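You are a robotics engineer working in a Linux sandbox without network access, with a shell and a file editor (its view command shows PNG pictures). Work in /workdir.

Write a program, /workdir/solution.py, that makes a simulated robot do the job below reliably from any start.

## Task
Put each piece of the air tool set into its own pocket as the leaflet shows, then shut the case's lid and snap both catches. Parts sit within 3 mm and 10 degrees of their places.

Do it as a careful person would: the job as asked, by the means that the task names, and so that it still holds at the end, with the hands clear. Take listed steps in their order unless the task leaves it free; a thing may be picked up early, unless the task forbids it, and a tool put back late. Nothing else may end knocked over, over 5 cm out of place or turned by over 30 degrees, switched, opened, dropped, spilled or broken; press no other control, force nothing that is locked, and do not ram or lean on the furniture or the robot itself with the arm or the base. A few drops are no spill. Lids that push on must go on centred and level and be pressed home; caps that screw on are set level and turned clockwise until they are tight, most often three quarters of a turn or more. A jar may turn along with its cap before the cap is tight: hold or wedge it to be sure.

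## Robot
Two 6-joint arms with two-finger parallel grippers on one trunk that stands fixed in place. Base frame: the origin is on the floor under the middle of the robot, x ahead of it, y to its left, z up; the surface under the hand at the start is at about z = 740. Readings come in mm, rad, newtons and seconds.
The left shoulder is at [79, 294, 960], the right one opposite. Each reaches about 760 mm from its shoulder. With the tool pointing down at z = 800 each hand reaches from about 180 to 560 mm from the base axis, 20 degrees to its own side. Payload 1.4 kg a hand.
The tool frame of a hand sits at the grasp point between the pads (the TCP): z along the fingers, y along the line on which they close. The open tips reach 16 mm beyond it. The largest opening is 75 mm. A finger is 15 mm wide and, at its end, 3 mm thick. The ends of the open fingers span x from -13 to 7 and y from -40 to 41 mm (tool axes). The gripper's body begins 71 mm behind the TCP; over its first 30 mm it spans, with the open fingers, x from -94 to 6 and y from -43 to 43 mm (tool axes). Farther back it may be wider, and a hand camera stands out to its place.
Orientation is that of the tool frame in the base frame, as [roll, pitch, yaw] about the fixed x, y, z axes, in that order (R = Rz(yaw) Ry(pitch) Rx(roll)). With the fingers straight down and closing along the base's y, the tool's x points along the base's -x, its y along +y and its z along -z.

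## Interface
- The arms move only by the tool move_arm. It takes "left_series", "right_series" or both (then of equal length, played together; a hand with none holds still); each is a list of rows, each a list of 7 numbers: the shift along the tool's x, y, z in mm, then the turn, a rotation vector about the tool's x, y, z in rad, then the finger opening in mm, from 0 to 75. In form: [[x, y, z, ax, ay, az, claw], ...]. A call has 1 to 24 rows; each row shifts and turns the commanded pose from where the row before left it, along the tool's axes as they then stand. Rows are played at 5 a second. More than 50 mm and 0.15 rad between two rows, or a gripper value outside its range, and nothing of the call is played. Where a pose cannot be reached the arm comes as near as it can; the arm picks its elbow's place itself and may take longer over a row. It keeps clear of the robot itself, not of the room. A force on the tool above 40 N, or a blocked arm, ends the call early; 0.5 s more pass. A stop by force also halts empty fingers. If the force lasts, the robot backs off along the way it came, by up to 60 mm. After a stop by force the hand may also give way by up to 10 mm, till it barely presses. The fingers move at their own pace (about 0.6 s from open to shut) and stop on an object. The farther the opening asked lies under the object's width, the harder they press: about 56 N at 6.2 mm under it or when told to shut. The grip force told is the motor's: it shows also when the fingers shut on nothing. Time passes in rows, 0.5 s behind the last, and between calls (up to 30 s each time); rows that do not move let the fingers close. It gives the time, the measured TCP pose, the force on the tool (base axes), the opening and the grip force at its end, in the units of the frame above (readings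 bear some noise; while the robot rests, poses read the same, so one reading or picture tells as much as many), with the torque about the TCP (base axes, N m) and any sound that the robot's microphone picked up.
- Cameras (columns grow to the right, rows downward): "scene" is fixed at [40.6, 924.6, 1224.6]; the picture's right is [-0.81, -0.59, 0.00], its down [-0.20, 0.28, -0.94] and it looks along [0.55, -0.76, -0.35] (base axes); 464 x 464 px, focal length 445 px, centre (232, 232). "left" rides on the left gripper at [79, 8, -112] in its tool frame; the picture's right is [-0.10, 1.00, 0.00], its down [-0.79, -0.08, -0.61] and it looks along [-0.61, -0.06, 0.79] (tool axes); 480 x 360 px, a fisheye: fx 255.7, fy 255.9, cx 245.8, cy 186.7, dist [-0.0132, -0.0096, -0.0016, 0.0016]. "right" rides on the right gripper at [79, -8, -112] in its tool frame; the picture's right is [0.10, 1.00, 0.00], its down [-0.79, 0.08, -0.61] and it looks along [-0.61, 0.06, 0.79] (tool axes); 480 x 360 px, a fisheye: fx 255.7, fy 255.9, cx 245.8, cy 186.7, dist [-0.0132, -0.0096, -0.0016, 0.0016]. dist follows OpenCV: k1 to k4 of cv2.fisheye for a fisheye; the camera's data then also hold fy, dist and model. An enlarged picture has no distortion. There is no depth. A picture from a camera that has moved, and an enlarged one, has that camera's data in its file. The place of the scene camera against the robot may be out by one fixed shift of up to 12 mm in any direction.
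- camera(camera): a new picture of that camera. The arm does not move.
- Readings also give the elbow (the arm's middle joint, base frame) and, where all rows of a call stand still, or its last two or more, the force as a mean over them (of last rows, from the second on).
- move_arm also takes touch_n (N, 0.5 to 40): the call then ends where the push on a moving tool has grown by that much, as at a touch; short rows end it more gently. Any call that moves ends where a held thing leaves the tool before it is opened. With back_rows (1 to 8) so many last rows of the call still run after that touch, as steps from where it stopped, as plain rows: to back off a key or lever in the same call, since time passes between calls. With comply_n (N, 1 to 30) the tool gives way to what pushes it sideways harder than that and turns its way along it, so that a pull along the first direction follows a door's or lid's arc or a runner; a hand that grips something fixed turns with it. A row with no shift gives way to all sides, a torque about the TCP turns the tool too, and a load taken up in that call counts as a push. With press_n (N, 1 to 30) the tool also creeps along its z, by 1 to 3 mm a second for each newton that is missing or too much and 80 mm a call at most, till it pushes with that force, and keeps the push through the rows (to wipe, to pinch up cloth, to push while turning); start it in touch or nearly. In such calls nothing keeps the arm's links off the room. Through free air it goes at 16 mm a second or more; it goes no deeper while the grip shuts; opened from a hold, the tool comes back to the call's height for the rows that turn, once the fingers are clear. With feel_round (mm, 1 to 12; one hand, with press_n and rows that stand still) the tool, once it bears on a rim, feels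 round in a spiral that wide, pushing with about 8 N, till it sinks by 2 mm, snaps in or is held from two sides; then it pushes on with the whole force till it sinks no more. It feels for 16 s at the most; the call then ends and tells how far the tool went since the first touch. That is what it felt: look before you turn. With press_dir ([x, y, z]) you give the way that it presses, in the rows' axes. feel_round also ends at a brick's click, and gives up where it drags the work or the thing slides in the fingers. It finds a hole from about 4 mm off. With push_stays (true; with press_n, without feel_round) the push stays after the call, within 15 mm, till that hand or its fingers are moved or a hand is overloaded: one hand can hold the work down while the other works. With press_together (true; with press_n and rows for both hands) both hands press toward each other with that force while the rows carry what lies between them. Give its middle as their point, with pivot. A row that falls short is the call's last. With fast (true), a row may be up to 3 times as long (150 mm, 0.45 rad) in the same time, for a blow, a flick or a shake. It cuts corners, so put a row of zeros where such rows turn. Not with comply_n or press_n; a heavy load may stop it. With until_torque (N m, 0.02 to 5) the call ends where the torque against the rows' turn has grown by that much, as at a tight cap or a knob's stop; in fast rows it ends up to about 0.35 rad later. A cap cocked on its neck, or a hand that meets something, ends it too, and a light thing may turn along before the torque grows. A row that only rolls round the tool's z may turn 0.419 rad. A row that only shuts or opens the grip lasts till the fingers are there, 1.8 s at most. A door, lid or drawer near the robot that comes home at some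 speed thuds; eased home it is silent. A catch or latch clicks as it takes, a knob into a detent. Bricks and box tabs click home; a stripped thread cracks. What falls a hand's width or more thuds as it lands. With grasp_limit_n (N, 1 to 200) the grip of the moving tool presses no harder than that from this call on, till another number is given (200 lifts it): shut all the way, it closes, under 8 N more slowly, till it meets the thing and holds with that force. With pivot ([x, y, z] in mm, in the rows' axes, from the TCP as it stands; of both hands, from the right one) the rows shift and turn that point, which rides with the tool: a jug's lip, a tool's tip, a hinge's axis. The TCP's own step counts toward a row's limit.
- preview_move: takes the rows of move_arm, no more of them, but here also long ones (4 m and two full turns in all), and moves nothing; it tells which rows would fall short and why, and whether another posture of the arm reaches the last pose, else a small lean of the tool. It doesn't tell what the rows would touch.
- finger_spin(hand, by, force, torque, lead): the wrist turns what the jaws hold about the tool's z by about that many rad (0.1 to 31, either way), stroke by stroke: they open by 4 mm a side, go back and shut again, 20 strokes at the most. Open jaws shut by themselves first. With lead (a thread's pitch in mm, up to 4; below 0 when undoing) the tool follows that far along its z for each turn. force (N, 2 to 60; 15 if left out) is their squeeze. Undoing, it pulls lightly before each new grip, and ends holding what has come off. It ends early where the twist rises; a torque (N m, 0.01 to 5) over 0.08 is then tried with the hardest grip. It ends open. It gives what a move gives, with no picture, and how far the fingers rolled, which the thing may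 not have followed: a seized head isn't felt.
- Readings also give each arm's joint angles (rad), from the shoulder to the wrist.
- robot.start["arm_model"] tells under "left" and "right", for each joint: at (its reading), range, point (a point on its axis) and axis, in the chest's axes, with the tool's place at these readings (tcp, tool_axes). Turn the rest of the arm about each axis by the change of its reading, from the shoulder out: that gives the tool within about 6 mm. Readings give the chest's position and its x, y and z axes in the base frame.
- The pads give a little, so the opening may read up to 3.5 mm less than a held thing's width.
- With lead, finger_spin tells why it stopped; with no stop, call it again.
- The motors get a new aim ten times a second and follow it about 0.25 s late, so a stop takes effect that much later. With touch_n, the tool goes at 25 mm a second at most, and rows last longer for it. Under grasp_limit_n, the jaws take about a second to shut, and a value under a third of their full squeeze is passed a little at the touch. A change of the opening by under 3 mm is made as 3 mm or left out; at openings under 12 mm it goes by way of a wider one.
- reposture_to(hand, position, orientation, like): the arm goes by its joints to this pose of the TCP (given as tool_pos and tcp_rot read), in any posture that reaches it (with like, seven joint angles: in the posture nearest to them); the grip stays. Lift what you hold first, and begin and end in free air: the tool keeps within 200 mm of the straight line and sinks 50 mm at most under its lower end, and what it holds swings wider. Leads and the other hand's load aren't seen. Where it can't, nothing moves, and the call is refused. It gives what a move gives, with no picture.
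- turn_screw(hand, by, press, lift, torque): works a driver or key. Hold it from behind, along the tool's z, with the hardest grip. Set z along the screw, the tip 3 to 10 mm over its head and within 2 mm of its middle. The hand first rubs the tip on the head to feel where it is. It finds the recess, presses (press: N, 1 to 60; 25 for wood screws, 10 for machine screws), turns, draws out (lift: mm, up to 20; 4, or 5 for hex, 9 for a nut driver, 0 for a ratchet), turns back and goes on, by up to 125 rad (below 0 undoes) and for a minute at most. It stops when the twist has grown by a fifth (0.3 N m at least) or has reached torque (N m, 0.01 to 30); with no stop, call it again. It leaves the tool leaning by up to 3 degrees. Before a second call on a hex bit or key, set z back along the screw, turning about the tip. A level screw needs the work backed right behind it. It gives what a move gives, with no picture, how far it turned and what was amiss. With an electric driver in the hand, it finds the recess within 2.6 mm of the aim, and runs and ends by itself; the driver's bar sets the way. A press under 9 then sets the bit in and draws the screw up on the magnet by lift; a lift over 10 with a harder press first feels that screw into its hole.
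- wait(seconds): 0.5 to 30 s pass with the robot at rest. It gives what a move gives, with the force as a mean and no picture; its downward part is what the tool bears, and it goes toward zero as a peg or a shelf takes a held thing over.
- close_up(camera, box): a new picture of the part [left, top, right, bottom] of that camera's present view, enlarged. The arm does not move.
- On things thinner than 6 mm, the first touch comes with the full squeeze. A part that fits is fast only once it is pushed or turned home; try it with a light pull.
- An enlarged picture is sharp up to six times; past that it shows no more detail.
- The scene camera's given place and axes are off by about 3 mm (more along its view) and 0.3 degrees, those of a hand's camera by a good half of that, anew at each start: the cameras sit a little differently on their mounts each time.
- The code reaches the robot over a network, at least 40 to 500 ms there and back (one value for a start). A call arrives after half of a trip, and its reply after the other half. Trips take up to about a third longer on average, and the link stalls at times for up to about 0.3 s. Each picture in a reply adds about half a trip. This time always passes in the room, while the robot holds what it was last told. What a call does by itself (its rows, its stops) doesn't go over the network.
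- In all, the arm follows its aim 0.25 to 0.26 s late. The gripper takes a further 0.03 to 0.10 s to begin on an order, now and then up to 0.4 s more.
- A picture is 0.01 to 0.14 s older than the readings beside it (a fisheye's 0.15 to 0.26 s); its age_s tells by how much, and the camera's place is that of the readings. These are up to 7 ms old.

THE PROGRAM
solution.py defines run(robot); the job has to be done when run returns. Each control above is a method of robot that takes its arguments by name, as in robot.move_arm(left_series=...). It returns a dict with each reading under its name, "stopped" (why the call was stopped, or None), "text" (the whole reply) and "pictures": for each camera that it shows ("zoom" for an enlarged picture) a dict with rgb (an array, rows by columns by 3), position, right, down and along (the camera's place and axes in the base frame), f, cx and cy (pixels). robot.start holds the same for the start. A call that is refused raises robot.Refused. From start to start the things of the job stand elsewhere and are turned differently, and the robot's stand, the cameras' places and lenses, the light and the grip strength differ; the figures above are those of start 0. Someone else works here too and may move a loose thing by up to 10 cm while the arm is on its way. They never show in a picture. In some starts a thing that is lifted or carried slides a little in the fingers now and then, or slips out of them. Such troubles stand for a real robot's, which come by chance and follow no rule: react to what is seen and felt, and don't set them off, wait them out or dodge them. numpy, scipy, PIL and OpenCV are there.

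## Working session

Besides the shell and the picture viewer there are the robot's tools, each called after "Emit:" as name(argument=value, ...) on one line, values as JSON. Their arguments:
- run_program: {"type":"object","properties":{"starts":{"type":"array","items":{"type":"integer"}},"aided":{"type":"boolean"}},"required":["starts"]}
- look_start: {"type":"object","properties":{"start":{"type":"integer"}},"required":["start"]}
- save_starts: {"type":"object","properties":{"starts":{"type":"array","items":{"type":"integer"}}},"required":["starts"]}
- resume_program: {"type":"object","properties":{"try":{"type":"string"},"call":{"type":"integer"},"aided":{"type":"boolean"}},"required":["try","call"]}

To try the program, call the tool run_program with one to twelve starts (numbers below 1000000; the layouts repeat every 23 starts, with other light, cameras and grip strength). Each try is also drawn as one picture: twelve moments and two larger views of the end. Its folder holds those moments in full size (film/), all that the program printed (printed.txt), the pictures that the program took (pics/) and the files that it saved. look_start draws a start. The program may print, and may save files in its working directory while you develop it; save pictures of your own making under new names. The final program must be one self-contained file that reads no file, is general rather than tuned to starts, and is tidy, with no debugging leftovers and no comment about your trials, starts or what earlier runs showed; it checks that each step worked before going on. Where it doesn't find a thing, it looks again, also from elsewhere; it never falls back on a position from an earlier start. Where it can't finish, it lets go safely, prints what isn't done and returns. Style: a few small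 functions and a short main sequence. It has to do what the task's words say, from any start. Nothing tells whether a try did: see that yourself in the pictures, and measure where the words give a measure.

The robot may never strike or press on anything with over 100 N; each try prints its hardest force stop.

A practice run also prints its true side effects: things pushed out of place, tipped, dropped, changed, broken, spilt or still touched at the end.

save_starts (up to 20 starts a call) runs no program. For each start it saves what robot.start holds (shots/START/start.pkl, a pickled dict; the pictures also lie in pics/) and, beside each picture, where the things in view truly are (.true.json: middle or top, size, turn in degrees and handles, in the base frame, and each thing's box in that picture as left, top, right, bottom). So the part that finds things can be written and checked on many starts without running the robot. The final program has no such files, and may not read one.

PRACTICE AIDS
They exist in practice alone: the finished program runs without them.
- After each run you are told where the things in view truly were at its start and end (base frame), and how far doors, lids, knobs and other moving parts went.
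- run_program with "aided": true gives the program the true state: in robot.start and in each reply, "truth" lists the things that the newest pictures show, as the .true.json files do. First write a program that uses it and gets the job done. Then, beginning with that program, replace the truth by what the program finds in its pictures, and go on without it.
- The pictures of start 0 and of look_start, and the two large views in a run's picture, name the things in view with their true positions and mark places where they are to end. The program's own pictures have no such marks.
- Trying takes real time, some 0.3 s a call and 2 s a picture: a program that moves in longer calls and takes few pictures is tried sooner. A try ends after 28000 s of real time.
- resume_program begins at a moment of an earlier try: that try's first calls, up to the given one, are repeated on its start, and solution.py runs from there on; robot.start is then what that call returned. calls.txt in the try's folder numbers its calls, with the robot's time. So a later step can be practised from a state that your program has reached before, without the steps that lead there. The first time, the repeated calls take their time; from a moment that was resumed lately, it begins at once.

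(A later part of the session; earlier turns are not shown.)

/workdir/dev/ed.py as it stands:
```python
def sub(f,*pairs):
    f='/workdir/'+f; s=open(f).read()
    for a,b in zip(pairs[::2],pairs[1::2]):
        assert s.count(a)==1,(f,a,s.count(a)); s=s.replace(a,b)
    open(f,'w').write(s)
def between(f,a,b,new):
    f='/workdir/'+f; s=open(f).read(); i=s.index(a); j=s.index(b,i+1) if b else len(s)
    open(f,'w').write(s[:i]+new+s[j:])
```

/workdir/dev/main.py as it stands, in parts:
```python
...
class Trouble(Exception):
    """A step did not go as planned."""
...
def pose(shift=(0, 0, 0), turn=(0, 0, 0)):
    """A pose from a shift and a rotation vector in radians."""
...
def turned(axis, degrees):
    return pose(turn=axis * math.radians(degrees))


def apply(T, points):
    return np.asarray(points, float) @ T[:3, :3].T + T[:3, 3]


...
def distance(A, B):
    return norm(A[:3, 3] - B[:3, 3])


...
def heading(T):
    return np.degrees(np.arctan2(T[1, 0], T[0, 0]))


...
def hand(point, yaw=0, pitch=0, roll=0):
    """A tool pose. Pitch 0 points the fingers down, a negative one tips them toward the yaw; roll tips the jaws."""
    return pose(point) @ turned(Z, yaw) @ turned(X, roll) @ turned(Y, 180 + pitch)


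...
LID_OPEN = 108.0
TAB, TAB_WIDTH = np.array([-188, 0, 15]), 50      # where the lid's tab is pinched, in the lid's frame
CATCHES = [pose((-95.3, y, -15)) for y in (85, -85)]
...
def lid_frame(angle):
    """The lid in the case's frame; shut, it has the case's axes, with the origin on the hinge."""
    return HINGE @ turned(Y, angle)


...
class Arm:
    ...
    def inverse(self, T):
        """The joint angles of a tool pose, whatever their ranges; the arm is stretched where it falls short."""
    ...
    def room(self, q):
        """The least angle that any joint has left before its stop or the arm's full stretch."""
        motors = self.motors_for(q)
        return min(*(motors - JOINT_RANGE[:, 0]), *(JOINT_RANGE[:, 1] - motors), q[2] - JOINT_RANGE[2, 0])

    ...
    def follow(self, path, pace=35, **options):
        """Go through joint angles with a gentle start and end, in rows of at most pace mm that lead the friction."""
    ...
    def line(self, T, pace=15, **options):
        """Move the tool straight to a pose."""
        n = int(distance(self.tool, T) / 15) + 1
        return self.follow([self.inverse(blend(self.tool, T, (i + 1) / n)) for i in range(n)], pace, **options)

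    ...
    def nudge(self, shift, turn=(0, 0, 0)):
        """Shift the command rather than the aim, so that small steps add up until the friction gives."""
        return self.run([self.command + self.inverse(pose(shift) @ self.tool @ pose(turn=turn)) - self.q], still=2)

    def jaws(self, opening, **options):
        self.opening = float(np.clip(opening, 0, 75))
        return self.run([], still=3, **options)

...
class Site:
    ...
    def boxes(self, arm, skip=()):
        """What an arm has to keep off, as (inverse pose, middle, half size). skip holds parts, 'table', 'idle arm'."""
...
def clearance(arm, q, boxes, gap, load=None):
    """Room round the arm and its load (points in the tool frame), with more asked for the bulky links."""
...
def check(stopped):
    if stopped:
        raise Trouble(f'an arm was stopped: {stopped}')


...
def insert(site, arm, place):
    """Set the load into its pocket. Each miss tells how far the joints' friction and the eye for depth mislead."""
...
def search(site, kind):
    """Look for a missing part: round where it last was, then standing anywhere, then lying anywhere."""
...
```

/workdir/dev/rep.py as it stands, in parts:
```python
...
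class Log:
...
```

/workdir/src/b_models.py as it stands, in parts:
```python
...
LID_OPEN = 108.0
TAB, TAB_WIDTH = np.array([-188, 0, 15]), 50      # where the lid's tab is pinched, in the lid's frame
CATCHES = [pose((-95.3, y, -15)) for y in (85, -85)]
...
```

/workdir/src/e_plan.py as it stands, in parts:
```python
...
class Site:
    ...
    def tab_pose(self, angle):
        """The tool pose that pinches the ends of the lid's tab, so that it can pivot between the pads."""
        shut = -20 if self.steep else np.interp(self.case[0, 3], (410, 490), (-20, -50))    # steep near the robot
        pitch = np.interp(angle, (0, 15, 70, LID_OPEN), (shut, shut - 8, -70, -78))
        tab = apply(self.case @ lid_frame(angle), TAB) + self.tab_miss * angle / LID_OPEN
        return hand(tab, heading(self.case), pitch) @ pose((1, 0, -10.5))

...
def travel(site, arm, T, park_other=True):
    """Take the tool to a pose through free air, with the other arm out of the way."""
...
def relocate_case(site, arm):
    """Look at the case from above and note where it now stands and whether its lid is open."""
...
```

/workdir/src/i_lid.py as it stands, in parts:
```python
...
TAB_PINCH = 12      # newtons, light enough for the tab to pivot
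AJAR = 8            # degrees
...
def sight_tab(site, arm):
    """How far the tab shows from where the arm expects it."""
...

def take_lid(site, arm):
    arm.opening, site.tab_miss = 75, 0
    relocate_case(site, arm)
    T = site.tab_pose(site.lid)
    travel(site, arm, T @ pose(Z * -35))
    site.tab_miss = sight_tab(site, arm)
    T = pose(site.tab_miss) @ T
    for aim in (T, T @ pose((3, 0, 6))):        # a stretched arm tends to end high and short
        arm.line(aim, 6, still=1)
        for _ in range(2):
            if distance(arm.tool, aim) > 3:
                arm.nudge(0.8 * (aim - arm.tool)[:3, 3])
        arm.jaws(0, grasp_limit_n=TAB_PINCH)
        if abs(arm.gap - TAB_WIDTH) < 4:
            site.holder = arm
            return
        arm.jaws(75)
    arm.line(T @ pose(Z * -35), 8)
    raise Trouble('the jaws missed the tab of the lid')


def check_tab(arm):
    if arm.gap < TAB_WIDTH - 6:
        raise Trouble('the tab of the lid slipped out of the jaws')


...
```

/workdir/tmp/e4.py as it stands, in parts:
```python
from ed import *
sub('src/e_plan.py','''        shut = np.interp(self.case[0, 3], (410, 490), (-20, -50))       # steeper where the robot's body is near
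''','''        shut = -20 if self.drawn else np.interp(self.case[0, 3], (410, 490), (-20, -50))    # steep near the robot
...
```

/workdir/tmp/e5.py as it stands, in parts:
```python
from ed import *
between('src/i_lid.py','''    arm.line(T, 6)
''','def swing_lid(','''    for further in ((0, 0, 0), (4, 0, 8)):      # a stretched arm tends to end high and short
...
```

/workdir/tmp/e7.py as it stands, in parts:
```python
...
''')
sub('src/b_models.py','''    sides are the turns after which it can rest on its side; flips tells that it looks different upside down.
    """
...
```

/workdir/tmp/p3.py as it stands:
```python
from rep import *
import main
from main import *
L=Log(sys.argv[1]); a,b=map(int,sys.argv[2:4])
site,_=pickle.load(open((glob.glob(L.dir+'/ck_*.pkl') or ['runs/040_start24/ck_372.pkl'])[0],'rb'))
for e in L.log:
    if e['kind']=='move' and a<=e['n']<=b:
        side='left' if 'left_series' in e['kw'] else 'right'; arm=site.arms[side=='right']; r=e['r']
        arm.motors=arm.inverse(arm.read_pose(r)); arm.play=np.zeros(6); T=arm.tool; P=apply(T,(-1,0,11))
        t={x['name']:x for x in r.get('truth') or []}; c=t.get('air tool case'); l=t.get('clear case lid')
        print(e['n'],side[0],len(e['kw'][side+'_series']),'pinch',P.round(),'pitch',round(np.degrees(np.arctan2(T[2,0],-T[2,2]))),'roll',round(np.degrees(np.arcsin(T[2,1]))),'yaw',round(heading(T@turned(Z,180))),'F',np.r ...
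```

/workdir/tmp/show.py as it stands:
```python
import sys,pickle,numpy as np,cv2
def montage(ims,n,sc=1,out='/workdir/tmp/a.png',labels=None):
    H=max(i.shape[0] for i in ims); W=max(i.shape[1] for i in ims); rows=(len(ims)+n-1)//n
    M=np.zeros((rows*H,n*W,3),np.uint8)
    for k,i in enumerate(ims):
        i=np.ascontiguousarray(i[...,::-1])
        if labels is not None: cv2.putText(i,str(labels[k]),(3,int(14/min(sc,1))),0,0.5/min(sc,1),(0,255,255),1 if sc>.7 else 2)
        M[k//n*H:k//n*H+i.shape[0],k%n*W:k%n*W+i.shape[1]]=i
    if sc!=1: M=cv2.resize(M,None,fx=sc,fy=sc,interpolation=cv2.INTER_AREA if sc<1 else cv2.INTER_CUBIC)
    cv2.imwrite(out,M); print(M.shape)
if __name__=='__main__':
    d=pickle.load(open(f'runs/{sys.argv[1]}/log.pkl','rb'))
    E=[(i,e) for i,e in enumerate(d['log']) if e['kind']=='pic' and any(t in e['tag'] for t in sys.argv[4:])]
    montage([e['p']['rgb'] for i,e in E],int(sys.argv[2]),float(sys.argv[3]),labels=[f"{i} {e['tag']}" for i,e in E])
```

```bash
cd /workdir; export OMP_NUM_THREADS=1 OPENBLAS_NUM_THREADS=1; W=400 ./n 051_start52 530 540; ./py tmp/p3.py 051_start52 530 575; cat > tmp/q1.py <<'E'
from rep import *
# which shut pitch keeps the wrist off the body, by case x
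L=Log('051_start52'); site,_=pickle.load(open(L.dir+'/ck_527.pkl','rb')) if os.path.exists(L.dir+'/ck_527.pkl') else pickle.load(open(sorted(glob.glob(L.dir+'/ck_*.pkl'))[-1],'rb'))
print(site.case[:3,3],heading(site.case))
for arm in site.arms:
  for x in (390,400,410,430):
    case=pose((x,60,764))
    for shut in (-8,-12,-16,-20,-28):
        out=[]
        for angle in (-2.5,4,8,15,30):
            pitch=np.interp(angle,(0,15,70,LID_OPEN),(shut,shut-8,-70,-78))
            T=hand(apply(case@lid_frame(angle),TAB),0,pitch)@pose((1,0,-10.5)); q=arm.inverse(T)
            b=[c[:4] for c in site.boxes(arm)]
            out.append((round(arm.room(q),2),round(clearance(arm,q,b,50))))
        print(arm.side,x,shut,out)
E
./py tmp/q1.py
```

```text
[530] RELOCATE pic 226 left met 0.93 [399.2 61.7] 2.17
[532] TAB pic 227 left [ 2. 4.7 -1.9] met 0.93
[535] DRAWN 0 of 0 [399.2 61.7] true [402.0, 50.0, 752.0]
[535] SWING left 108.00 -2.50 gap 49.90
[535] SWING left 108.00 8 gap 49.90
[538] reply: None ["left hand out of reach, approached as far as the arm can: row 15 (row 15: the arm would meet the robot's body; short by 5.0 mm and 0.0 rad)", 'heard: thud']
[539] REPOSTURE [296.6, 35.8, 795.1] [295.9, 35.1, 795.7] None
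[539] >> Setback: an arm was stopped: a pose is out of reach.
[539] DRAWN 0 of 0 [399.2 61.7] true None
[539] SWING left 0.50 108.00 gap 49.90
531 l 17 pinch [527.  69. 945.] pitch -78 roll 0 yaw 2 F [-4.  2.  1.] gap 74.9 ([402.0, 50.0], -90.0) [550.0, 50.0, 843.0]
533 l 10 pinch [566.  73. 939.] pitch -78 roll 0 yaw 4 F [-3.  3.  1.] gap 74.9 ([402.0, 50.0], -90.0) [550.0, 50.0, 843.0]
534 l 3 pinch [566.  73. 939.] pitch -78 roll 0 yaw 4 F [-1.  1.  1.] gap 74.9 ([402.0, 50.0], -90.0) [550.0, 50.0, 843.0]
535 l 3 pinch [567.  71. 939.] pitch -79 roll -1 yaw 5 F [-2.  0.  2.] gap 49.9 ([402.0, 50.0], -90.0) [550.0, 50.0, 844.0]
536 l 24 pinch [349.  60. 888.] pitch -44 roll 0 yaw 2 F [-0.  2.  2.] gap 49.9 ([402.0, 50.0], -90.0) [437.0, 50.0, 841.0]
537 l 11 pinch [307.  59. 806.] pitch -24 roll 0 yaw 2 F [-2.  2.  1.] gap 49.9 None [408.0, 50.0, 806.0]
538 l 18 pinch [298.  58. 781.] pitch -19 roll 0 yaw 2 F [-6. -0.  6.] gap 49.9 None None
540 l 24 pinch [434.  66. 948.] pitch -69 roll -1 yaw 5 F [-3.  1.  4.] gap 49.9 ([402.0, 50.0], -90.0) [485.0, 50.0, 860.0]
541 l 14 pinch [565.  71. 942.] pitch -79 roll -1 yaw 7 F [-4.  2.  0.] gap 49.9 ([402.0, 50.0], -90.0) [549.0, 50.0, 844.0]
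542 l 3 pinch [565.  71. 943.] pitch -79 roll -1 yaw 7 F [ 0.  0. -0.] gap 74.9 ([402.0, 50.0], -90.0) [550.0, 50.0, 843.0]
543 l 7 pinch [528.  67. 948.] pitch -78 roll 0 yaw 3 F [ 6. -4. -2.] gap 74.9 ([402.0, 50.0], -90.0) [550.0, 50.0, 843.0]
544 l 16 pinch [348.  92. 979.] pitch -10 roll 0 yaw -35 F [-1.  0. -1.] gap 74.9 ([402.0, 50.0], -90.0) None
546 l 17 pinch [527.  69. 943.] pitch -78 roll 0 yaw 0 F [-4.  2. -0.] gap 74.9 ([402.0, 50.0], -90.0) [550.0, 50.0, 843.0]
548 l 10 pinch [562.  72. 932.] pitch -77 roll 1 yaw -2 F [-8.  3.  1.] gap 74.6 ([403.0, 50.0], -90.0) [561.0, 50.0, 836.0]
549 l 3 pinch [563.  73. 932.] pitch -77 roll 1 yaw -3 F [-7.  2.  1.] gap 74.9 ([403.0, 50.0], -90.0) [561.0, 50.0, 835.0]
550 l 3 pinch [565.  73. 931.] pitch -76 roll 1 yaw -4 F [-8.  2.  1.] gap 74.9 ([404.0, 50.0], -90.0) [562.0, 50.0, 835.0]
551 l 3 pinch [569.  73. 935.] pitch -77 roll 1 yaw -3 F [-5.  1.  2.] gap 0.0 ([404.0, 51.0], -90.0) [558.0, 50.0, 839.0]
552 l 3 pinch [567.  59. 940.] pitch -77 roll 0 yaw 1 F [-6. -1.  0.] gap 74.9 ([412.0, 46.0], -87.0) [562.0, 55.0, 842.0]
553 l 6 pinch [569.  59. 939.] pitch -79 roll -1 yaw 6 F [-2. -4.  2.] gap 74.9 ([412.0, 46.0], -87.0) [563.0, 55.0, 841.0]
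554 l 3 pinch [571.  63. 937.] pitch -79 roll -2 yaw 9 F [-3. -4.  3.] gap 74.9 ([412.0, 46.0], -87.0) [565.0, 55.0, 840.0]
555 l 3 pinch [579.  87. 937.] pitch -80 roll -2 yaw 12 F [ 0. -0.  3.] gap 74.9 ([411.0, 46.0], -87.0) [560.0, 55.0, 843.0]
556 l 3 pinch [577.  79. 937.] pitch -80 roll -2 yaw 13 F [-0. -1.  2.] gap 49.9 ([412.0, 47.0], -86.0) [560.0, 56.0, 844.0]
557 l 24 pinch [355.  56. 891.] pitch -46 roll -1 yaw 4 F [ 2.  2. -3.] gap 50.2 ([404.0, 47.0], -89.0) [441.0, 48.0, 843.0]
558 l 12 pinch [311.  54. 809.] pitch -26 roll -1 yaw 3 F [-1.  0.  2.] gap 50.2 None [412.0, 47.0, 809.0]
559 l 20 pinch [301.  53. 782.] pitch -21 roll 0 yaw 3 F [-3. -2.  4.] gap 49.9 None None
561 l 24 pinch [440.  65. 949.] pitch -70 roll -1 yaw 7 F [-2. -1.  3.] gap 50.2 ([404.0, 47.0], -89.0) [491.0, 49.0, 861.0]
562 l 13 pinch [567.  72. 941.] pitch -79 roll -1 yaw 7 F [-4. -0.  1.] gap 49.9 ([404.0, 47.0], -89.0) [552.0, 50.0, 844.0]
563 l 3 pinch [567.  71. 942.] pitch -79 roll -1 yaw 8 F [ 0. -1.  1.] gap 74.9 ([404.0, 47.0], -89.0) [553.0, 50.0, 843.0]
564 l 7 pinch [531.  69. 947.] pitch -79 roll -1 yaw 5 F [ 4. -2. -2.] gap 74.9 ([404.0, 47.0], -89.0) [553.0, 50.0, 843.0]
565 l 16 pinch [346.  92. 980.] pitch -10 roll 0 yaw -35 F [-1.  1. -1.] gap 74.9 ([404.0, 47.0], -89.0) None
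567 l 17 pinch [531.  68. 945.] pitch -78 roll 0 yaw 4 F [-2.  2. -0.] gap 74.9 ([404.0, 47.0], -89.0) [553.0, 50.0, 843.0]
569 l 10 pinch [570.  74. 939.] pitch -78 roll 0 yaw 5 F [-4.  2.  0.] gap 74.9 ([404.0, 47.0], -89.0) [553.0, 50.0, 843.0]
570 l 3 pinch [570.  72. 938.] pitch -78 roll 0 yaw 5 F [-3.  2.  0.] gap 49.9 ([404.0, 47.0], -89.0) [553.0, 50.0, 844.0]
571 l 24 pinch [349.  57. 884.] pitch -44 roll 0 yaw 3 F [-2.  3. -0.] gap 49.9 ([404.0, 47.0], -89.0) [438.0, 48.0, 840.0]
572 l 11 pinch [309.  54. 807.] pitch -25 roll 0 yaw 4 F [-1. -1.  2.] gap 49.9 None [411.0, 47.0, 807.0]
573 l 18 pinch [300.  54. 779.] pitch -20 roll 0 yaw 3 F [-3.  0.  4.] gap 49.9 None None
575 l 24 pinch [436.  64. 945.] pitch -68 roll -1 yaw 5 F [-2. -3.  4.] gap 49.9 ([404.0, 47.0], -89.0) [487.0, 49.0, 860.0]
[398.7  61.6 764. ] 2.206889907280972
left 390 -8 [(np.float64(0.95), 27), (np.float64(0.94), 40), (np.float64(0.93), 48), (np.float64(0.9), 62), (np.float64(0.89), 74)]
left 390 -12 [(np.float64(0.89), 17), (np.float64(0.89), 31), (np.float64(0.89), 39), (np.float64(0.89), 53), (np.float64(0.85), 67)]
left 390 -16 [(np.float64(0.84), 7), (np.float64(0.84), 21), (np.float64(0.83), 29), (np.float64(0.84), 43), (np.float64(0.81), 59)]
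left 390 -20 [(np.float64(0.78), -2), (np.float64(0.78), 11), (np.float64(0.78), 19), (np.float64(0.78), 33), (np.float64(0.77), 52)]
left 390 -28 [(np.float64(0.68), -18), (np.float64(0.68), -8), (np.float64(0.68), 0), (np.float64(0.68), 14), (np.float64(0.69), 36)]
left 400 -8 [(np.float64(0.97), 34), (np.float64(0.93), 46), (np.float64(0.92), 52), (np.float64(0.9), 66), (np.float64(0.92), 78)]
left 400 -12 [(np.float64(0.93), 24), (np.float64(0.93), 35), (np.float64(0.92), 42), (np.float64(0.92), 56), (np.float64(0.87), 70)]
left 400 -16 [(np.float64(0.87), 13), (np.float64(0.87), 25), (np.float64(0.86), 32), (np.float64(0.86), 46), (np.float64(0.83), 62)]
left 400 -20 [(np.float64(0.81), 3), (np.float64(0.81), 15), (np.float64(0.81), 22), (np.float64(0.81), 36), (np.float64(0.79), 54)]
left 400 -28 [(np.float64(0.7), -15), (np.float64(0.7), -2), (np.float64(0.7), 2), (np.float64(0.7), 15), (np.float64(0.71), 37)]
left 410 -8 [(np.float64(0.96), 41), (np.float64(0.92), 52), (np.float64(0.91), 58), (np.float64(0.89), 70), (np.float64(0.95), 81)]
left 410 -12 [(np.float64(0.96), 30), (np.float64(0.96), 42), (np.float64(0.95), 48), (np.float64(0.95), 60), (np.float64(0.9), 73)]
left 410 -16 [(np.float64(0.9), 19), (np.float64(0.9), 31), (np.float64(0.89), 38), (np.float64(0.89), 50), (np.float64(0.86), 65)]
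left 410 -20 [(np.float64(0.84), 7), (np.float64(0.84), 20), (np.float64(0.83), 28), (np.float64(0.83), 40), (np.float64(0.81), 56)]
left 410 -28 [(np.float64(0.73), -11), (np.float64(0.73), -1), (np.float64(0.72), 6), (np.float64(0.72), 19), (np.float64(0.73), 39)]
left 430 -8 [(np.float64(0.93), 55), (np.float64(0.9), 65), (np.float64(0.89), 71), (np.float64(0.88), 82), (np.float64(0.99), 89)]
left 430 -12 [(np.float64(1.01), 44), (np.float64(0.97), 54), (np.float64(0.97), 60), (np.float64(0.95), 71), (np.float64(0.95), 81)]
left 430 -16 [(np.float64(0.97), 32), (np.float64(0.96), 42), (np.float64(0.96), 48), (np.float64(0.95), 60), (np.float64(0.91), 72)]
left 430 -20 [(np.float64(0.9), 22), (np.float64(0.9), 31), (np.float64(0.89), 36), (np.float64(0.89), 48), (np.float64(0.86), 64)]
left 430 -28 [(np.float64(0.78), 9), (np.float64(0.78), 9), (np.float64(0.77), 13), (np.float64(0.77), 25), (np.float64(0.77), 48)]
right 390 -8 [(np.float64(0.67), 34), (np.float64(0.64), 45), (np.float64(0.63), 52), (np.float64(0.61), 65), (np.float64(0.69), 77)]
right 390 -12 [(np.float64(0.73), 23), (np.float64(0.7), 35), (np.float64(0.69), 42), (np.float64(0.67), 55), (np.float64(0.73), 69)]
right 390 -16 [(np.float64(0.8), 12), (np.float64(0.76), 25), (np.float64(0.75), 32), (np.float64(0.73), 45), (np.float64(0.78), 61)]
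right 390 -20 [(np.float64(0.86), 1), (np.float64(0.82), 15), (np.float64(0.81), 21), (np.float64(0.79), 35), (np.float64(0.8), 53)]
right 390 -28 [(np.float64(0.92), -16), (np.float64(0.92), -3), (np.float64(0.9), 2), (np.float64(0.84), 14), (np.float64(0.7), 36)]
right 400 -8 [(np.float64(0.66), 41), (np.float64(0.63), 52), (np.float64(0.62), 58), (np.float64(0.6), 70), (np.float64(0.69), 80)]
right 400 -12 [(np.float64(0.72), 30), (np.float64(0.69), 42), (np.float64(0.68), 48), (np.float64(0.67), 60), (np.float64(0.74), 72)]
right 400 -16 [(np.float64(0.79), 18), (np.float64(0.75), 31), (np.float64(0.75), 38), (np.float64(0.73), 50), (np.float64(0.79), 64)]
right 400 -20 [(np.float64(0.85), 6), (np.float64(0.82), 20), (np.float64(0.81), 27), (np.float64(0.79), 39), (np.float64(0.81), 55)]
right 400 -28 [(np.float64(0.94), -9), (np.float64(0.94), -3), (np.float64(0.91), 5), (np.float64(0.85), 17), (np.float64(0.71), 38)]
right 410 -8 [(np.float64(0.64), 48), (np.float64(0.61), 59), (np.float64(0.6), 65), (np.float64(0.59), 76), (np.float64(0.69), 84)]
right 410 -12 [(np.float64(0.71), 36), (np.float64(0.68), 48), (np.float64(0.67), 53), (np.float64(0.66), 65), (np.float64(0.74), 76)]
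right 410 -16 [(np.float64(0.78), 25), (np.float64(0.75), 36), (np.float64(0.74), 42), (np.float64(0.72), 54), (np.float64(0.79), 67)]
right 410 -20 [(np.float64(0.84), 14), (np.float64(0.81), 25), (np.float64(0.8), 31), (np.float64(0.79), 43), (np.float64(0.81), 59)]
right 410 -28 [(np.float64(0.97), 1), (np.float64(0.94), 1), (np.float64(0.91), 8), (np.float64(0.85), 20), (np.float64(0.72), 42)]
right 430 -8 [(np.float64(0.6), 64), (np.float64(0.58), 72), (np.float64(0.58), 77), (np.float64(0.57), 88), (np.float64(0.68), 94)]
right 430 -12 [(np.float64(0.68), 53), (np.float64(0.65), 61), (np.float64(0.65), 66), (np.float64(0.64), 76), (np.float64(0.74), 85)]
right 430 -16 [(np.float64(0.75), 42), (np.float64(0.73), 49), (np.float64(0.72), 54), (np.float64(0.71), 64), (np.float64(0.8), 77)]
right 430 -20 [(np.float64(0.83), 33), (np.float64(0.8), 38), (np.float64(0.79), 43), (np.float64(0.79), 53), (np.float64(0.83), 69)]
right 430 -28 [(np.float64(0.97), 21), (np.float64(0.94), 20), (np.float64(0.92), 23), (np.float64(0.87), 31), (np.float64(0.74), 55)]
```

```bash
cd /workdir; ls shots | wc -l; cat > tmp/q2.py <<'E'
import json,glob,os,collections
D=collections.defaultdict(list)
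for d in glob.glob('shots/*'):
    s=int(os.path.basename(d))
    for f in glob.glob(d+'/pics/*scene*.true.json')+glob.glob(d+'/*scene*.true.json'):
        t=json.load(open(f)); t=t if isinstance(t,list) else t.get('things',t)
        for x in t:
            if x['name']=='air tool case': D[s%23].append((s,x['centre'][:2],x['yaw']))
for k in sorted(D): print(k,sorted(D[k]))
E
./py tmp/q2.py; W=200 ./n 051_start53 | grep -E "TAB|>>|SWING|RELOC|reply|DRAWN" | head -40
```

```text
25
0 [(0, [452.0, -50.0], -90.0), (46, [451.0, -50.0], -90.0)]
1 [(1, [502.0, 50.0], -90.0)]
2 [(2, [452.0, 50.0], -90.0)]
3 [(3, [452.0, 0.0], -90.0)]
4 [(4, [501.0, -50.0], -90.0)]
5 [(5, [452.0, 0.0], -90.0)]
6 [(6, [402.0, 50.0], -90.0)]
7 [(7, [402.0, 50.0], -90.0)]
9 [(9, [502.0, 0.0], -90.0)]
10 [(10, [451.0, -50.0], -90.0)]
11 [(11, [452.0, 100.0], -90.0)]
12 [(12, [451.0, -50.0], -90.0)]
14 [(14, [452.0, 50.0], -90.0)]
15 [(15, [452.0, 50.0], -90.0)]
17 [(17, [402.0, 0.0], -90.0)]
21 [(21, [501.0, -100.0], -90.0)]
[130] reply: stopped in row 5 (left hand): the held thing left the tool; the commanded pose is now the measured one ['stopped in row 5 (left hand): the held thing left the tool; the commanded pose is 
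[130] >> Setback: the tire chuck slipped out of the jaws.
[133] RELOCATE pic 60 left met 1.00 [403.5 52.5] 0.28
[389] RELOCATE pic 167 left met 0.98 [403.6 52.1] 0.26
[391] TAB pic 168 left [ 2.1 4.3 -1.7] met 0.93
[400] DRAWN 0 of 0 [403.6 52.1] true [409.0, 49.0, 752.0]
[400] SWING left 108.00 -2.50 gap 50.00
[400] SWING left 108.00 8 gap 50.00
[401] reply: stopped in row 19 (left hand): the held thing left the tool; the commanded pose is now the measured one ['heard: thud', 'stopped in row 19 (left hand): the held thing left the tool; the c
[401] >> Setback: an arm was stopped: stopped in row 19 (left hand): the held thing left the tool; the commanded pose is now the measured one.
[405] RELOCATE pic 169 left met 0.80 [409.5 52.3] 2.69
[407] RELOCATE pic 170 left met 0.76 [410.1 52.1] 2.72
[412] reply: None ['heard: click']
[417] RELOCATE pic 171 right met 0.85 [409.8 51.9] 2.66
[423] reply: None ['heard: click']
[426] >> The case is packed, shut and snapped.
```

```bash
cd /workdir; export OMP_NUM_THREADS=1 OPENBLAS_NUM_THREADS=1; for d in runs/051*; do echo $d; grep -E "thud|TAB" $d/notes.txt | cut -c1-110; done; ./py tmp/p3.py 051_start53 389 402
```

```text
runs/051_start46
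[503] TAB pic 217 right [ 3.9 -3.9 -3.2] met 0.99
runs/051_start47
[287] TAB pic 115 left [ 4.3  2.9 -1.4] met 0.99
[558] TAB pic 215 left [ 4.4  3.  -1. ] met 0.99
[563]    reply: None ['heard: thud']
runs/051_start50
[518] TAB pic 214 right [-2.5  2.  -3.7] met 0.91
[524]    reply: None ['heard: thud']
runs/051_start52
[532] TAB pic 227 left [ 2.   4.7 -1.9] met 0.93
[538]    reply: None ["left hand out of reach, approached as far as the arm can: row 15 (row 15: the arm would
[547] TAB pic 229 left [ 4.6  5.4 -1.9] met 0.95
[568] TAB pic 231 left [ 4.5  4.4 -1.8] met 0.94
[582] TAB pic 233 left [ 4.9  4.8 -1.5] met 0.94
[587]    reply: None ["left hand out of reach, approached as far as the arm can: row 17 (row 17: the arm would
[596] TAB pic 235 left [ 5.1  5.7 -1.6] met 0.95
[601]    reply: None ["left hand out of reach, approached as far as the arm can: row 15 (row 15: the arm would
[610] TAB pic 237 left [ 4.3  4.9 -2. ] met 0.94
[624] TAB pic 239 left [ 4.4  5.1 -1.7] met 0.95
runs/051_start53
[391] TAB pic 168 left [ 2.1  4.3 -1.7] met 0.93
[401]    reply: stopped in row 19 (left hand): the held thing left the tool; the commanded pose is now the mea
runs/051_start54
[411] TAB pic 171 left [ 3.4  6.5 -2.3] met 0.99
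runs/051_start59
[502] TAB pic 211 right [ 3.1  0.  -3.2] met 0.92
runs/051_start61
[421] TAB pic 179 left [ 5.2  3.7 -3.4] met 0.97
[427]    reply: None ['heard: thud']
runs/051_start64
[362] TAB pic 146 left [ 4.8  0.5 -1. ] met 0.99
[541] TAB pic 221 right [ 4.6 -3.3 -2.8] met 0.99
[546]    reply: None ['heard: thud', 'stops so far: 1, the hardest at 40 N']
runs/051_start65
[280] TAB pic 114 left [ 0.1  1.  -2.1] met 0.92
[333] TAB pic 132 left [ 0.5  1.  -2. ] met 0.93
runs/051_start66
[319] TAB pic 124 right [ 3.7 -1.8 -3.9] met 0.98
[401] TAB pic 159 right [ 3.9 -1.8 -3.8] met 0.97
[407]    reply: None ['heard: thud']
runs/051_start67
[71] TAB pic 40 right [ 3.2  1.  -3.4] met 0.99
[397] TAB pic 155 left [-1.9 -2.1 -2.4] met 0.92
[502] TAB pic 196 right [ 3.3  1.1 -3.2] met 0.99
390 l 17 pinch [532.  54. 944.] pitch -78 roll 0 yaw 0 F [-3.  2.  1.] gap 74.9 ([402.0, 50.0], -90.0) [550.0, 50.0, 843.0]
392 l 10 pinch [565.  57. 934.] pitch -78 roll 0 yaw -1 F [-7.  3.  1.] gap 74.9 ([403.0, 50.0], -90.0) [559.0, 50.0, 837.0]
393 l 3 pinch [568.  57. 933.] pitch -77 roll 1 yaw -2 F [-8.  1.  1.] gap 74.9 ([403.0, 50.0], -90.0) [560.0, 50.0, 836.0]
394 l 3 pinch [568.  57. 933.] pitch -77 roll 1 yaw -2 F [-8.  1.  1.] gap 74.9 ([403.0, 50.0], -90.0) [561.0, 50.0, 836.0]
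395 l 3 pinch [572.  58. 936.] pitch -77 roll 1 yaw -3 F [-5.  1.  0.] gap 0.0 ([404.0, 50.0], -90.0) [557.0, 50.0, 840.0]
396 l 3 pinch [566.  38. 939.] pitch -78 roll -1 yaw -1 F [-2. -4. -0.] gap 74.9 ([406.0, 49.0], -89.0) [557.0, 51.0, 842.0]
397 l 7 pinch [568.  39. 937.] pitch -78 roll -1 yaw 2 F [-6. -1.  2.] gap 74.9 ([406.0, 49.0], -89.0) [558.0, 51.0, 841.0]
398 l 3 pinch [575.  49. 936.] pitch -79 roll -2 yaw 6 F [-4. -3.  2.] gap 74.9 ([408.0, 48.0], -89.0) [562.0, 52.0, 839.0]
399 l 3 pinch [584.  72. 937.] pitch -80 roll -2 yaw 8 F [ 2. -2.  3.] gap 74.9 ([407.0, 48.0], -88.0) [556.0, 52.0, 844.0]
400 l 3 pinch [583.  63. 939.] pitch -80 roll -3 yaw 12 F [-0. -2.  2.] gap 50.0 ([409.0, 49.0], -87.0) [555.0, 56.0, 845.0]
401 l 24 pinch [396.  52. 925.] pitch -58 roll -1 yaw 1 F [ 1.  2. -1.] gap 29.9 ([408.0, 49.0], -88.0) [409.0, 49.0, 792.0]
402 l 3 pinch [397.  52. 925.] pitch -58 roll -1 yaw 1 F [ 0. -0.  0.] gap 74.9 ([408.0, 49.0], -88.0) [409.0, 49.0, 792.0]
```

```bash
cd /workdir; export OMP_NUM_THREADS=1 OPENBLAS_NUM_THREADS=1; cat dev/ed.py; cat > tmp/e1.py <<'E'
import sys; sys.path.insert(0,'dev')
from ed import *
sub('src/b_models.py','np.array([-188, 0, 15])','np.array([-191, 0, 15])')
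sub('src/e_plan.py',"""        shut = -20 if self.steep else np.interp(self.case[0, 3], (410, 490), (-20, -50))    # steep near the robot
""","""        shut = np.interp(self.case[0, 3], (400, 490), (-12, -50))       # steep near the robot's body
        shut = max(shut, -20) if self.steep else shut
""")
between('src/i_lid.py','def take_lid(site, arm):','def check_tab(arm):','''def take_lid(site, arm):
    arm.opening, site.tab_miss = 75, 0
    relocate_case(site, arm)
    travel(site, arm, site.tab_pose(site.lid) @ pose(Z * -35))
    for deeper in (0, 5):
        site.tab_miss = sight_tab(site, arm)
        aim, over_rim = site.tab_pose(site.lid) @ pose(Z * deeper), X * (-4 if site.lid else 0)
        arm.follow([arm.inverse(aim @ pose(over_rim - Z * back)) for back in (25, 12, 0)], 6, still=1)
        for _ in range(3):
            if distance(arm.tool, aim) > 2.5:
                arm.nudge(0.8 * (aim - arm.tool)[:3, 3])
        arm.jaws(0, grasp_limit_n=TAB_PINCH)
        if abs(arm.gap - TAB_WIDTH) < 4:
            site.holder = arm
            return
        arm.jaws(75)
        arm.line(aim @ pose(over_rim - Z * 35), 8, still=1)
    raise Trouble('the jaws missed the tab of the lid')


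''')
E
./py tmp/e1.py; sed -n 15,50p src/i_lid.py; grep -n "tab_miss" src/*.py
```

```text
def sub(f,*pairs):
    f='/workdir/'+f; s=open(f).read()
    for a,b in zip(pairs[::2],pairs[1::2]):
        assert s.count(a)==1,(f,a,s.count(a)); s=s.replace(a,b)
    open(f,'w').write(s)
def between(f,a,b,new):
    f='/workdir/'+f; s=open(f).read(); i=s.index(a); j=s.index(b,i+1) if b else len(s)
    open(f,'w').write(s[:i]+new+s[j:])
    return sorted(site.arms, key=lambda arm: lid_strain(site, arm))


def sight_tab(site, arm):
    """How far the tab shows from where the arm expects it."""
    lid = site.case @ lid_frame(site.lid)
    view = arm.look(apply(lid, TAB), 45)
    seen, met = max((fit(view, TAB_AND_RIM, lid @ pose(shift), (2, 2, 1, 0.5, 0.5, 1.5), (4, *SPANS))
                     for shift in block((-5, 0, 5), (-4, 4), (-2, 3))), key=lambda entry: entry[1])
    return np.clip(apply(seen, TAB) - apply(lid, TAB), -8, 8) * (met > 0.75)


def take_lid(site, arm):
    arm.opening, site.tab_miss = 75, 0
    relocate_case(site, arm)
    travel(site, arm, site.tab_pose(site.lid) @ pose(Z * -35))
    for deeper in (0, 5):
        site.tab_miss = sight_tab(site, arm)
        aim, over_rim = site.tab_pose(site.lid) @ pose(Z * deeper), X * (-4 if site.lid else 0)
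        arm.follow([arm.inverse(aim @ pose(over_rim - Z * back)) for back in (25, 12, 0)], 6, still=1)
        for _ in range(3):
            if distance(arm.tool, aim) > 2.5:
                arm.nudge(0.8 * (aim - arm.tool)[:3, 3])
        arm.jaws(0, grasp_limit_n=TAB_PINCH)
        if abs(arm.gap - TAB_WIDTH) < 4:
            site.holder = arm
            return
        arm.jaws(75)
        arm.line(aim @ pose(over_rim - Z * 35), 8, still=1)
    raise Trouble('the jaws missed the tab of the lid')


def check_tab(arm):
    if arm.gap < TAB_WIDTH - 6:
        raise Trouble('the tab of the lid slipped out of the jaws')

src/e_plan.py:19:    tab_miss: np.ndarray = 0    # how far that arm has to aim off at the open lid's tab
src/e_plan.py:72:        tab = apply(self.case @ lid_frame(angle), TAB) + self.tab_miss * angle / LID_OPEN
src/i_lid.py:28:    arm.opening, site.tab_miss = 75, 0
src/i_lid.py:32:        site.tab_miss = sight_tab(site, arm)
```

```bash
cd /workdir; export OMP_NUM_THREADS=1 OPENBLAS_NUM_THREADS=1; cat > tmp/e1.py <<'E'
import sys; sys.path.insert(0,'dev')
from ed import *
between('src/i_lid.py','def take_lid(site, arm):','def check_tab(arm):','''def take_lid(site, arm):
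    arm.opening, site.tab_miss = 75, 0
    relocate_case(site, arm)
    T, over_rim = site.tab_pose(site.lid), X * (-4 if site.lid else 0)
    travel(site, arm, T @ pose(over_rim - Z * 35))
    for deeper in (0, 5):
        site.tab_miss = sight_tab(site, arm)
        aim = pose(site.tab_miss) @ T @ pose(Z * deeper)
        arm.follow([arm.inverse(aim @ pose(over_rim - Z * back)) for back in (24, 12, 0)], 6, still=1)
        for _ in range(3):
            if distance(arm.tool, aim) > 2.5:
                arm.nudge(0.8 * (aim - arm.tool)[:3, 3])
        arm.jaws(0, grasp_limit_n=TAB_PINCH)
        if abs(arm.gap - TAB_WIDTH) < 4:
            site.holder = arm
            return
        arm.jaws(75)
        arm.line(T @ pose(over_rim - Z * 35), 8, still=1)
    raise Trouble('the jaws missed the tab of the lid')


''')
between('src/i_lid.py',"    stopped = arm.follow([arm.inverse(site.tab_pose(a))",'def can_draw','''    stopped = arm.follow([arm.inverse(site.tab_pose(a)) for a in angles[1:]], 1.5 if angle < AJAR else 12, still=1)
    reached = min(angles, key=lambda a: distance(site.tab_pose(a), arm.tool))
    short = stopped and abs(reached - angle) > 5
    site.lid = max(reached if short else angle, 0)
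    check(short and stopped)
    check_tab(arm)


''')
E
./py tmp/e1.py; python3 build.py; cat > tmp/q1.py <<'E'
from rep import *
L=Log('051_start52'); site,_=pickle.load(open(sorted(glob.glob(L.dir+'/ck_*.pkl'))[-1],'rb'))
for arm,catch in zip(site.arms,CATCHES):
  for x,y in itertools.product((395,402,450),(-100,0,50,100)):
    site.case=pose((x,y,764))
    fingers = turned(Y, -np.interp(site.case[0, 3], (410, 460), (28, 38))) @ hand((0, 0, 0), -90 * arm.sign)
    at = lambda x, z: site.case @ catch @ pose((x, 0, z)) @ fingers @ pose((1, 0, -16))
    b=[c[:4] for c in site.boxes(arm)]
    print(arm.side,x,y,[(round(float(arm.room(q)),2),round(clearance(arm,q,b,0))) for q in [arm.inverse(at(*p)) for p in ((-45,40),(-45,7),(-28,8),(-4,21),(-30,55))]])
E
./py tmp/q1.py; W=170 ./n 051_start65 | tail -42
```

```text
2003 lines
left 395 -100 [(0.94, -3), (0.94, -12), (0.95, 4), (0.96, 28), (0.95, 16)]
left 395 0 [(0.61, 0), (0.58, -6), (0.61, 11), (0.66, 34), (0.65, 20)]
left 395 50 [(0.41, 3), (0.38, -3), (0.41, 14), (0.46, 37), (0.45, 22)]
left 395 100 [(0.23, 6), (0.19, 0), (0.22, 17), (0.29, 40), (0.28, 24)]
left 402 -100 [(0.94, 1), (0.94, -5), (0.95, 11), (0.96, 35), (0.95, 21)]
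left 402 0 [(0.62, 7), (0.59, 1), (0.62, 18), (0.67, 41), (0.66, 26)]
left 402 50 [(0.42, 10), (0.39, 4), (0.42, 21), (0.48, 44), (0.47, 28)]
left 402 100 [(0.24, 11), (0.2, 7), (0.24, 24), (0.3, 44), (0.29, 31)]
left 450 -100 [(0.83, 32), (0.83, 23), (0.84, 38), (0.86, 65), (0.84, 50)]
left 450 0 [(0.62, 38), (0.6, 27), (0.63, 41), (0.68, 69), (0.66, 55)]
left 450 50 [(0.42, 41), (0.4, 30), (0.44, 44), (0.5, 71), (0.47, 58)]
left 450 100 [(0.24, 28), (0.22, 31), (0.26, 45), (0.33, 57), (0.29, 37)]
right 395 -100 [(0.2, 4), (0.16, -3), (0.2, 14), (0.26, 35), (0.25, 24)]
right 395 0 [(0.59, 8), (0.56, 2), (0.58, 18), (0.63, 42), (0.62, 27)]
right 395 50 [(0.8, 10), (0.78, 4), (0.8, 21), (0.84, 45), (0.84, 29)]
right 395 100 [(0.93, 12), (0.93, 6), (0.94, 23), (0.95, 47), (0.89, 31)]
right 402 -100 [(0.21, 10), (0.18, 4), (0.21, 21), (0.28, 39), (0.27, 30)]
right 402 0 [(0.59, 14), (0.57, 9), (0.59, 25), (0.64, 49), (0.63, 34)]
right 402 50 [(0.81, 16), (0.79, 11), (0.81, 28), (0.86, 52), (0.85, 35)]
right 402 100 [(0.94, 17), (0.94, 13), (0.94, 30), (0.95, 54), (0.9, 38)]
right 450 -100 [(0.22, 24), (0.19, 29), (0.23, 38), (0.31, 50), (0.27, 34)]
right 450 0 [(0.59, 47), (0.57, 34), (0.6, 48), (0.66, 75), (0.63, 63)]
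right 450 50 [(0.81, 49), (0.79, 35), (0.82, 50), (0.87, 76), (0.85, 66)]
right 450 100 [(0.82, 52), (0.82, 36), (0.83, 50), (0.85, 78), (0.83, 68)]
[268] case met 0.81 miss [ 1.3 1.1 13.7 0.1 0.1 -0.1] z 7.69 znom 8.65 mid [ 46.6 -100.3 16.7] TRUE [ 50. -100. 17.] yaw 263 tilt 0 case [55
[270] case met 0.80 miss [ 1.2 0.1 0.1 -0. -0.4 0.1] z -5.90 znom -4.93 mid [ 46.8 -101.3 3.1] TRUE [ 51. -101. 3.] yaw 263 tilt 1 case [55
[274] SEATED pic 112 tape roll met 0.99 [ 1.2 -0.1 -0. ] mid [ 45.8 -101.8 3. ] TRUE [ 51. -102. 3.] yaw 263 tilt 0 case [55
[278] RELOCATE pic 113 left met 1.00 [558.9 -0.5] 0.12
[280] TAB pic 114 left [ 0.1 1. -2.1] met 0.92
[284] DRAWN 0 of 0 [558.9 -0.5] true [552.0, 0.0, 752.0]
[284] SWING left 108.00 2 gap 49.80
[284] SWING left 108.00 8 gap 49.80
[290] again pic 115 dial gauge (array([1. , 3.2, 0. ]), -1)
[290] DRAWN 0 of 0 [558.9 -0.5] true None
[290] SWING left 2 108.00 gap 49.80
[298] RELOCATE pic 116 left met 0.97 [558.7 0. ] 0.22
[298] >> Setback: the dial gauge cannot be brought to its pocket.
[300] RELOCATE pic 117 left met 0.99 [558.5 -0.2] 0.23
[300] >> Setback: the dial gauge cannot be brought to its pocket.
[302] RELOCATE pic 118 left met 0.94 [558. -0.9] 0.14
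[302] >> Setback: the dial gauge cannot be brought to its pocket.
[304] RELOCATE pic 119 left met 0.98 [558.3 -0.7] 0.22
[309] again pic 121 dial gauge False
[315] JUDGE pic 124 dial gauge [ 537.7 -161.9 748. ] False [(0.6, 140), (0.53, 23), (0.23, 125)] loose [] TRUE [727.0, -107.0, 752.0] 0
[317] SUSPECTS pic 125 dial gauge [ 537.7 -161.9 748. ] [(0.88, 70), (0.33, 66), (0.32, 72)] []
[319] SUSPECTS pic 126 dial gauge [ 480. -180. 750.] [(0.75, 78), (0.3, 79), (0.28, 70)] []
[321] SUSPECTS pic 127 dial gauge [ 660. -180. 750.] [(0.6, 2), (0.57, 135), (0.55, 80)] [array([ 725.6, -109.7, 752.9])]
[327] JUDGE pic 130 dial gauge [ 725.6 -109.7 752.9] True [(1.44, 1), (1.41, 1), (1.41, 1)] loose [] TRUE [727.0, -107.0, 752.0] 0
[331] RELOCATE pic 131 left met 0.96 [559.1 -0. ] 0.23
[333] TAB pic 132 left [ 0.5 1. -2. ] met 0.93
[336] DRAWN 0 of 0 [559.1 -0. ] true [552.0, 0.0, 752.0]
[336] SWING left 108.00 2 gap 49.80
[336] SWING left 108.00 8 gap 49.80
[339] DRAWN 0 of 0 [559.1 -0. ] true None
[339] SWING left 2 108.00 gap 49.80
[345] RELOCATE pic 133 left met 0.99 [558.9 -0.1] 0.33
[345] >> Setback: the dial gauge cannot be brought to its pocket.
[347] RELOCATE pic 134 left met 0.98 [558.8 0.1] 0.24
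[347] >> Setback: the dial gauge cannot be brought to its pocket.
[349] RELOCATE pic 135 left met 0.98 [558.8 0. ] 0.26
[349] >> Setback: the dial gauge cannot be brought to its pocket.
[351] RELOCATE pic 136 left met 0.98 [559.4 0.4] 0.34
[356] again pic 138 dial gauge False
[356] >> Setback: the dial gauge cannot be brought to its pocket.
[358] >> Not done: pack the dial gauge, pack the hex reducer, pack the quick coupler, check the pockets, shut the lid, snap the left catch, snap the right catch
[358] real 2190.56 cpu 883.72 calls 358 pics 138
```

```bash
cd /workdir; export OMP_NUM_THREADS=1 OPENBLAS_NUM_THREADS=1; cat > tmp/q3.py <<'E'
from rep import *
import re
seen={}
for d in sorted(glob.glob('runs/*_start*')):
    s=int(re.search(r'start(\d+)',d).group(1))
    if s%23 in seen or not os.path.exists(d+'/log.pkl'): continue
    try: log=pickle.load(open(d+'/log.pkl','rb'))
    except Exception as e: continue
    T={}
    for e in log:
        tr=e.get('truth') or (e.get('start') or {}).get('truth') or []
        for t in tr: T.setdefault(t['name'],t['centre'])
    if 'air tool case' in T and len(T)>15: seen[s%23]=(s,T)
for k in sorted(seen):
    s,T=seen[k]; c=T['air tool case']
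    print(k,s,c[:2],'behind:',[(n,v[:2]) for n,v in T.items() if v[0]>c[0]+95 and abs(v[1]-c[1])<190 and 'lid' not in n],'front:',[(n,v[:2]) for n,v in T.items() if c[0]-230<v[0]<c[0]-95 and abs(v[1]-c[1])<170 and 'catch' not in n])
E
./py tmp/q3.py
```

```text
Traceback (most recent call last):
  File "/workdir/tmp/q3.py", line 11, in <module>
    tr=e.get('truth') or (e.get('start') or {}).get('truth') or []
       ^^^^^
AttributeError: 'str' object has no attribute 'get'
```

```bash
cd /workdir; export OMP_NUM_THREADS=1 OPENBLAS_NUM_THREADS=1; sed -i "s/sorted(glob.glob('runs\/\*_start\*'))/sorted(glob.glob('runs\/*_start*'))[::-1]/; s/^    for e in log:/    for e in (log if isinstance(log,list) else []):\n        if not isinstance(e,dict): continue/" tmp/q3.py; ./py tmp/q3.py
```

```text
0 46 [451.0, -50.0] behind: [] front: [('straight connector', [313.0, 79.0])]
1 47 [502.0, 50.0] behind: [('dial gauge', [663.0, -10.0]), ('quick coupler', [625.0, -122.0])] front: []
2 25 [452.0, 50.0] behind: [('steel nipple', [711.0, 31.0])] front: [('tee connector', [297.0, 154.0])]
3 26 [452.0, 0.0] behind: [('steel nipple', [614.0, -84.0])] front: [('straight connector', [314.0, 140.0])]
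4 50 [502.0, -50.0] behind: [] front: [('tee connector', [352.0, 88.0])]
5 28 [452.0, 0.0] behind: [('dial gauge', [627.0, -111.0])] front: []
6 52 [402.0, 50.0] behind: [('hex reducer', [612.0, -108.0])] front: [('steel nipple', [247.0, 104.0])]
7 53 [402.0, 50.0] behind: [] front: []
8 54 [452.0, 50.0] behind: [] front: [('quick coupler', [320.0, -94.0]), ('hex reducer', [294.0, 104.0])]
9 9 [502.0, 0.0] behind: [] front: [('straight connector', [361.0, 100.0])]
10 33 [451.0, -50.0] behind: [] front: []
11 34 [452.0, 100.0] behind: [('thread tape roll', [632.0, 29.0])] front: [('elbow connector', [296.0, 170.0])]
12 35 [451.0, -50.0] behind: [('dial gauge', [742.0, -122.0]), ('elbow connector', [626.0, 128.0]), ('straight connector', [681.0, 43.0])] front: []
13 59 [552.0, 0.0] behind: [] front: []
14 37 [452.0, 50.0] behind: [('dial gauge', [639.0, -84.0])] front: [('hex reducer', [295.0, 128.0])]
15 61 [452.0, 50.0] behind: [('dial gauge', [608.0, -124.0])] front: [('elbow connector', [293.0, 181.0])]
16 39 [401.0, -50.0] behind: [('elbow connector', [550.0, -98.0])] front: [('steel nipple', [260.0, -189.0])]
17 40 [402.0, 0.0] behind: [('thread tape roll', [601.0, -117.0])] front: [('hex reducer', [251.0, -60.0]), ('straight connector', [260.0, 56.0])]
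18 64 [501.0, -50.0] behind: [] front: [('hex reducer', [350.0, -141.0])]
20 66 [451.0, -50.0] behind: [('quick coupler', [649.0, -18.0])] front: []
21 67 [501.0, -100.0] behind: [('straight connector', [690.0, 82.0])] front: [('hex reducer', [348.0, -230.0])]
```

```bash
cd /workdir; grep -H "out of reach" runs/03[0-9]*/notes.txt runs/051*/notes.txt | grep reply | cut -c1-210 | grep -v start52 | head -20; ls runs | grep -E "^03[4-9]" | tr '\n' ' '; cat > tmp/q4.py <<'E'
from rep import *
L=Log('051_start65'); 
f=sorted(glob.glob(L.dir+'/ck_*.pkl'),key=lambda s:int(s.split('_')[-1][:-4])); print([s.split('_')[-1][:-4] for s in f])
site,_=pickle.load(open(L.dir+'/ck_274.pkl','rb'))
print(site.case[:3,3],[(p.kind.name,p.middle) for p in site.loose]); print(np.array(site.standing).min(0),np.array(site.standing).max(0))
E
./py tmp/q4.py
```

```text
runs/033_start11/notes.txt:[593]    reply: None ['left hand out of reach, approached as far as the arm can: row 3 (row 3: the arm would meet the other arm; short by 12.0 mm and 0.035 rad)', 'the left forearm le
runs/033_start11/notes.txt:[594]    reply: None ['left hand out of reach, approached as far as the arm can: row 8 (row 8: the arm would meet the other arm; short by 5.0 mm and 0.0 rad)', 'the left forearm leant
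runs/033_start11/notes.txt:[609]    reply: None ['left hand out of reach, approached as far as the arm can: row 2 (row 2: the arm would meet the other arm; short by 17.0 mm and 0.035 rad)', 'the left forearm le
runs/033_start11/notes.txt:[625]    reply: None ['left hand out of reach, approached as far as the arm can: row 2 (row 2: the arm would meet the other arm; short by 10.0 mm and 0.017 rad)', 'the left forearm le
runs/033_start11/notes.txt:[641]    reply: None ['left hand out of reach, approached as far as the arm can: row 2 (row 2: the arm would meet the other arm; short by 12.0 mm and 0.035 rad)', 'the left forearm le
runs/033_start11/notes.txt:[657]    reply: None ['left hand out of reach, approached as far as the arm can: row 2 (row 2: the arm would meet the other arm; short by 10.0 mm and 0.017 rad)', 'the left forearm le
runs/033_start11/notes.txt:[673]    reply: None ['left hand out of reach, approached as far as the arm can: row 2 (row 2: the arm would meet the other arm; short by 12.0 mm and 0.035 rad)', 'the left forearm le
runs/033_start11/notes.txt:[689]    reply: None ['left hand out of reach, approached as far as the arm can: row 2 (row 2: the arm would meet the other arm; short by 6.0 mm and 0.017 rad)', 'the left forearm lea
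runs/051_start47/notes.txt:[299]    reply: None ["left hand out of reach, approached as far as the arm can: row 1 (row 1: the arm would meet the robot's body; short by 6.0 mm and 0.017 rad)"]
034_start1 035_start1 036_start24 036_start25 036_start26 036_start28 036_start32 036_start33 036_start34 036_start35 036_start37 036_start39 036_start40 036_start45 037_start32 038_start24 039_start24 ['69', '86', '103', '119', '133', '152', '186', '206', '225', '252', '274', '298', '300', '302', '304', '309', '327', '345', '347', '349', '351']
[558.4  -0.  764. ] [('hex reducer', array([429.3,  11.3, 755. ])), ('dial gauge', array([ 726.9, -110.1,  752.1])), ('hex reducer', array([ 487.6, -292.1,  755. ])), ('quick coupler', array([ 499. , -429.3,  762. ])), ('quick coupler', array([ 435.6, -301.6,  762. ]))]
[ 422.  -429.3] [726.9 375.9]
```

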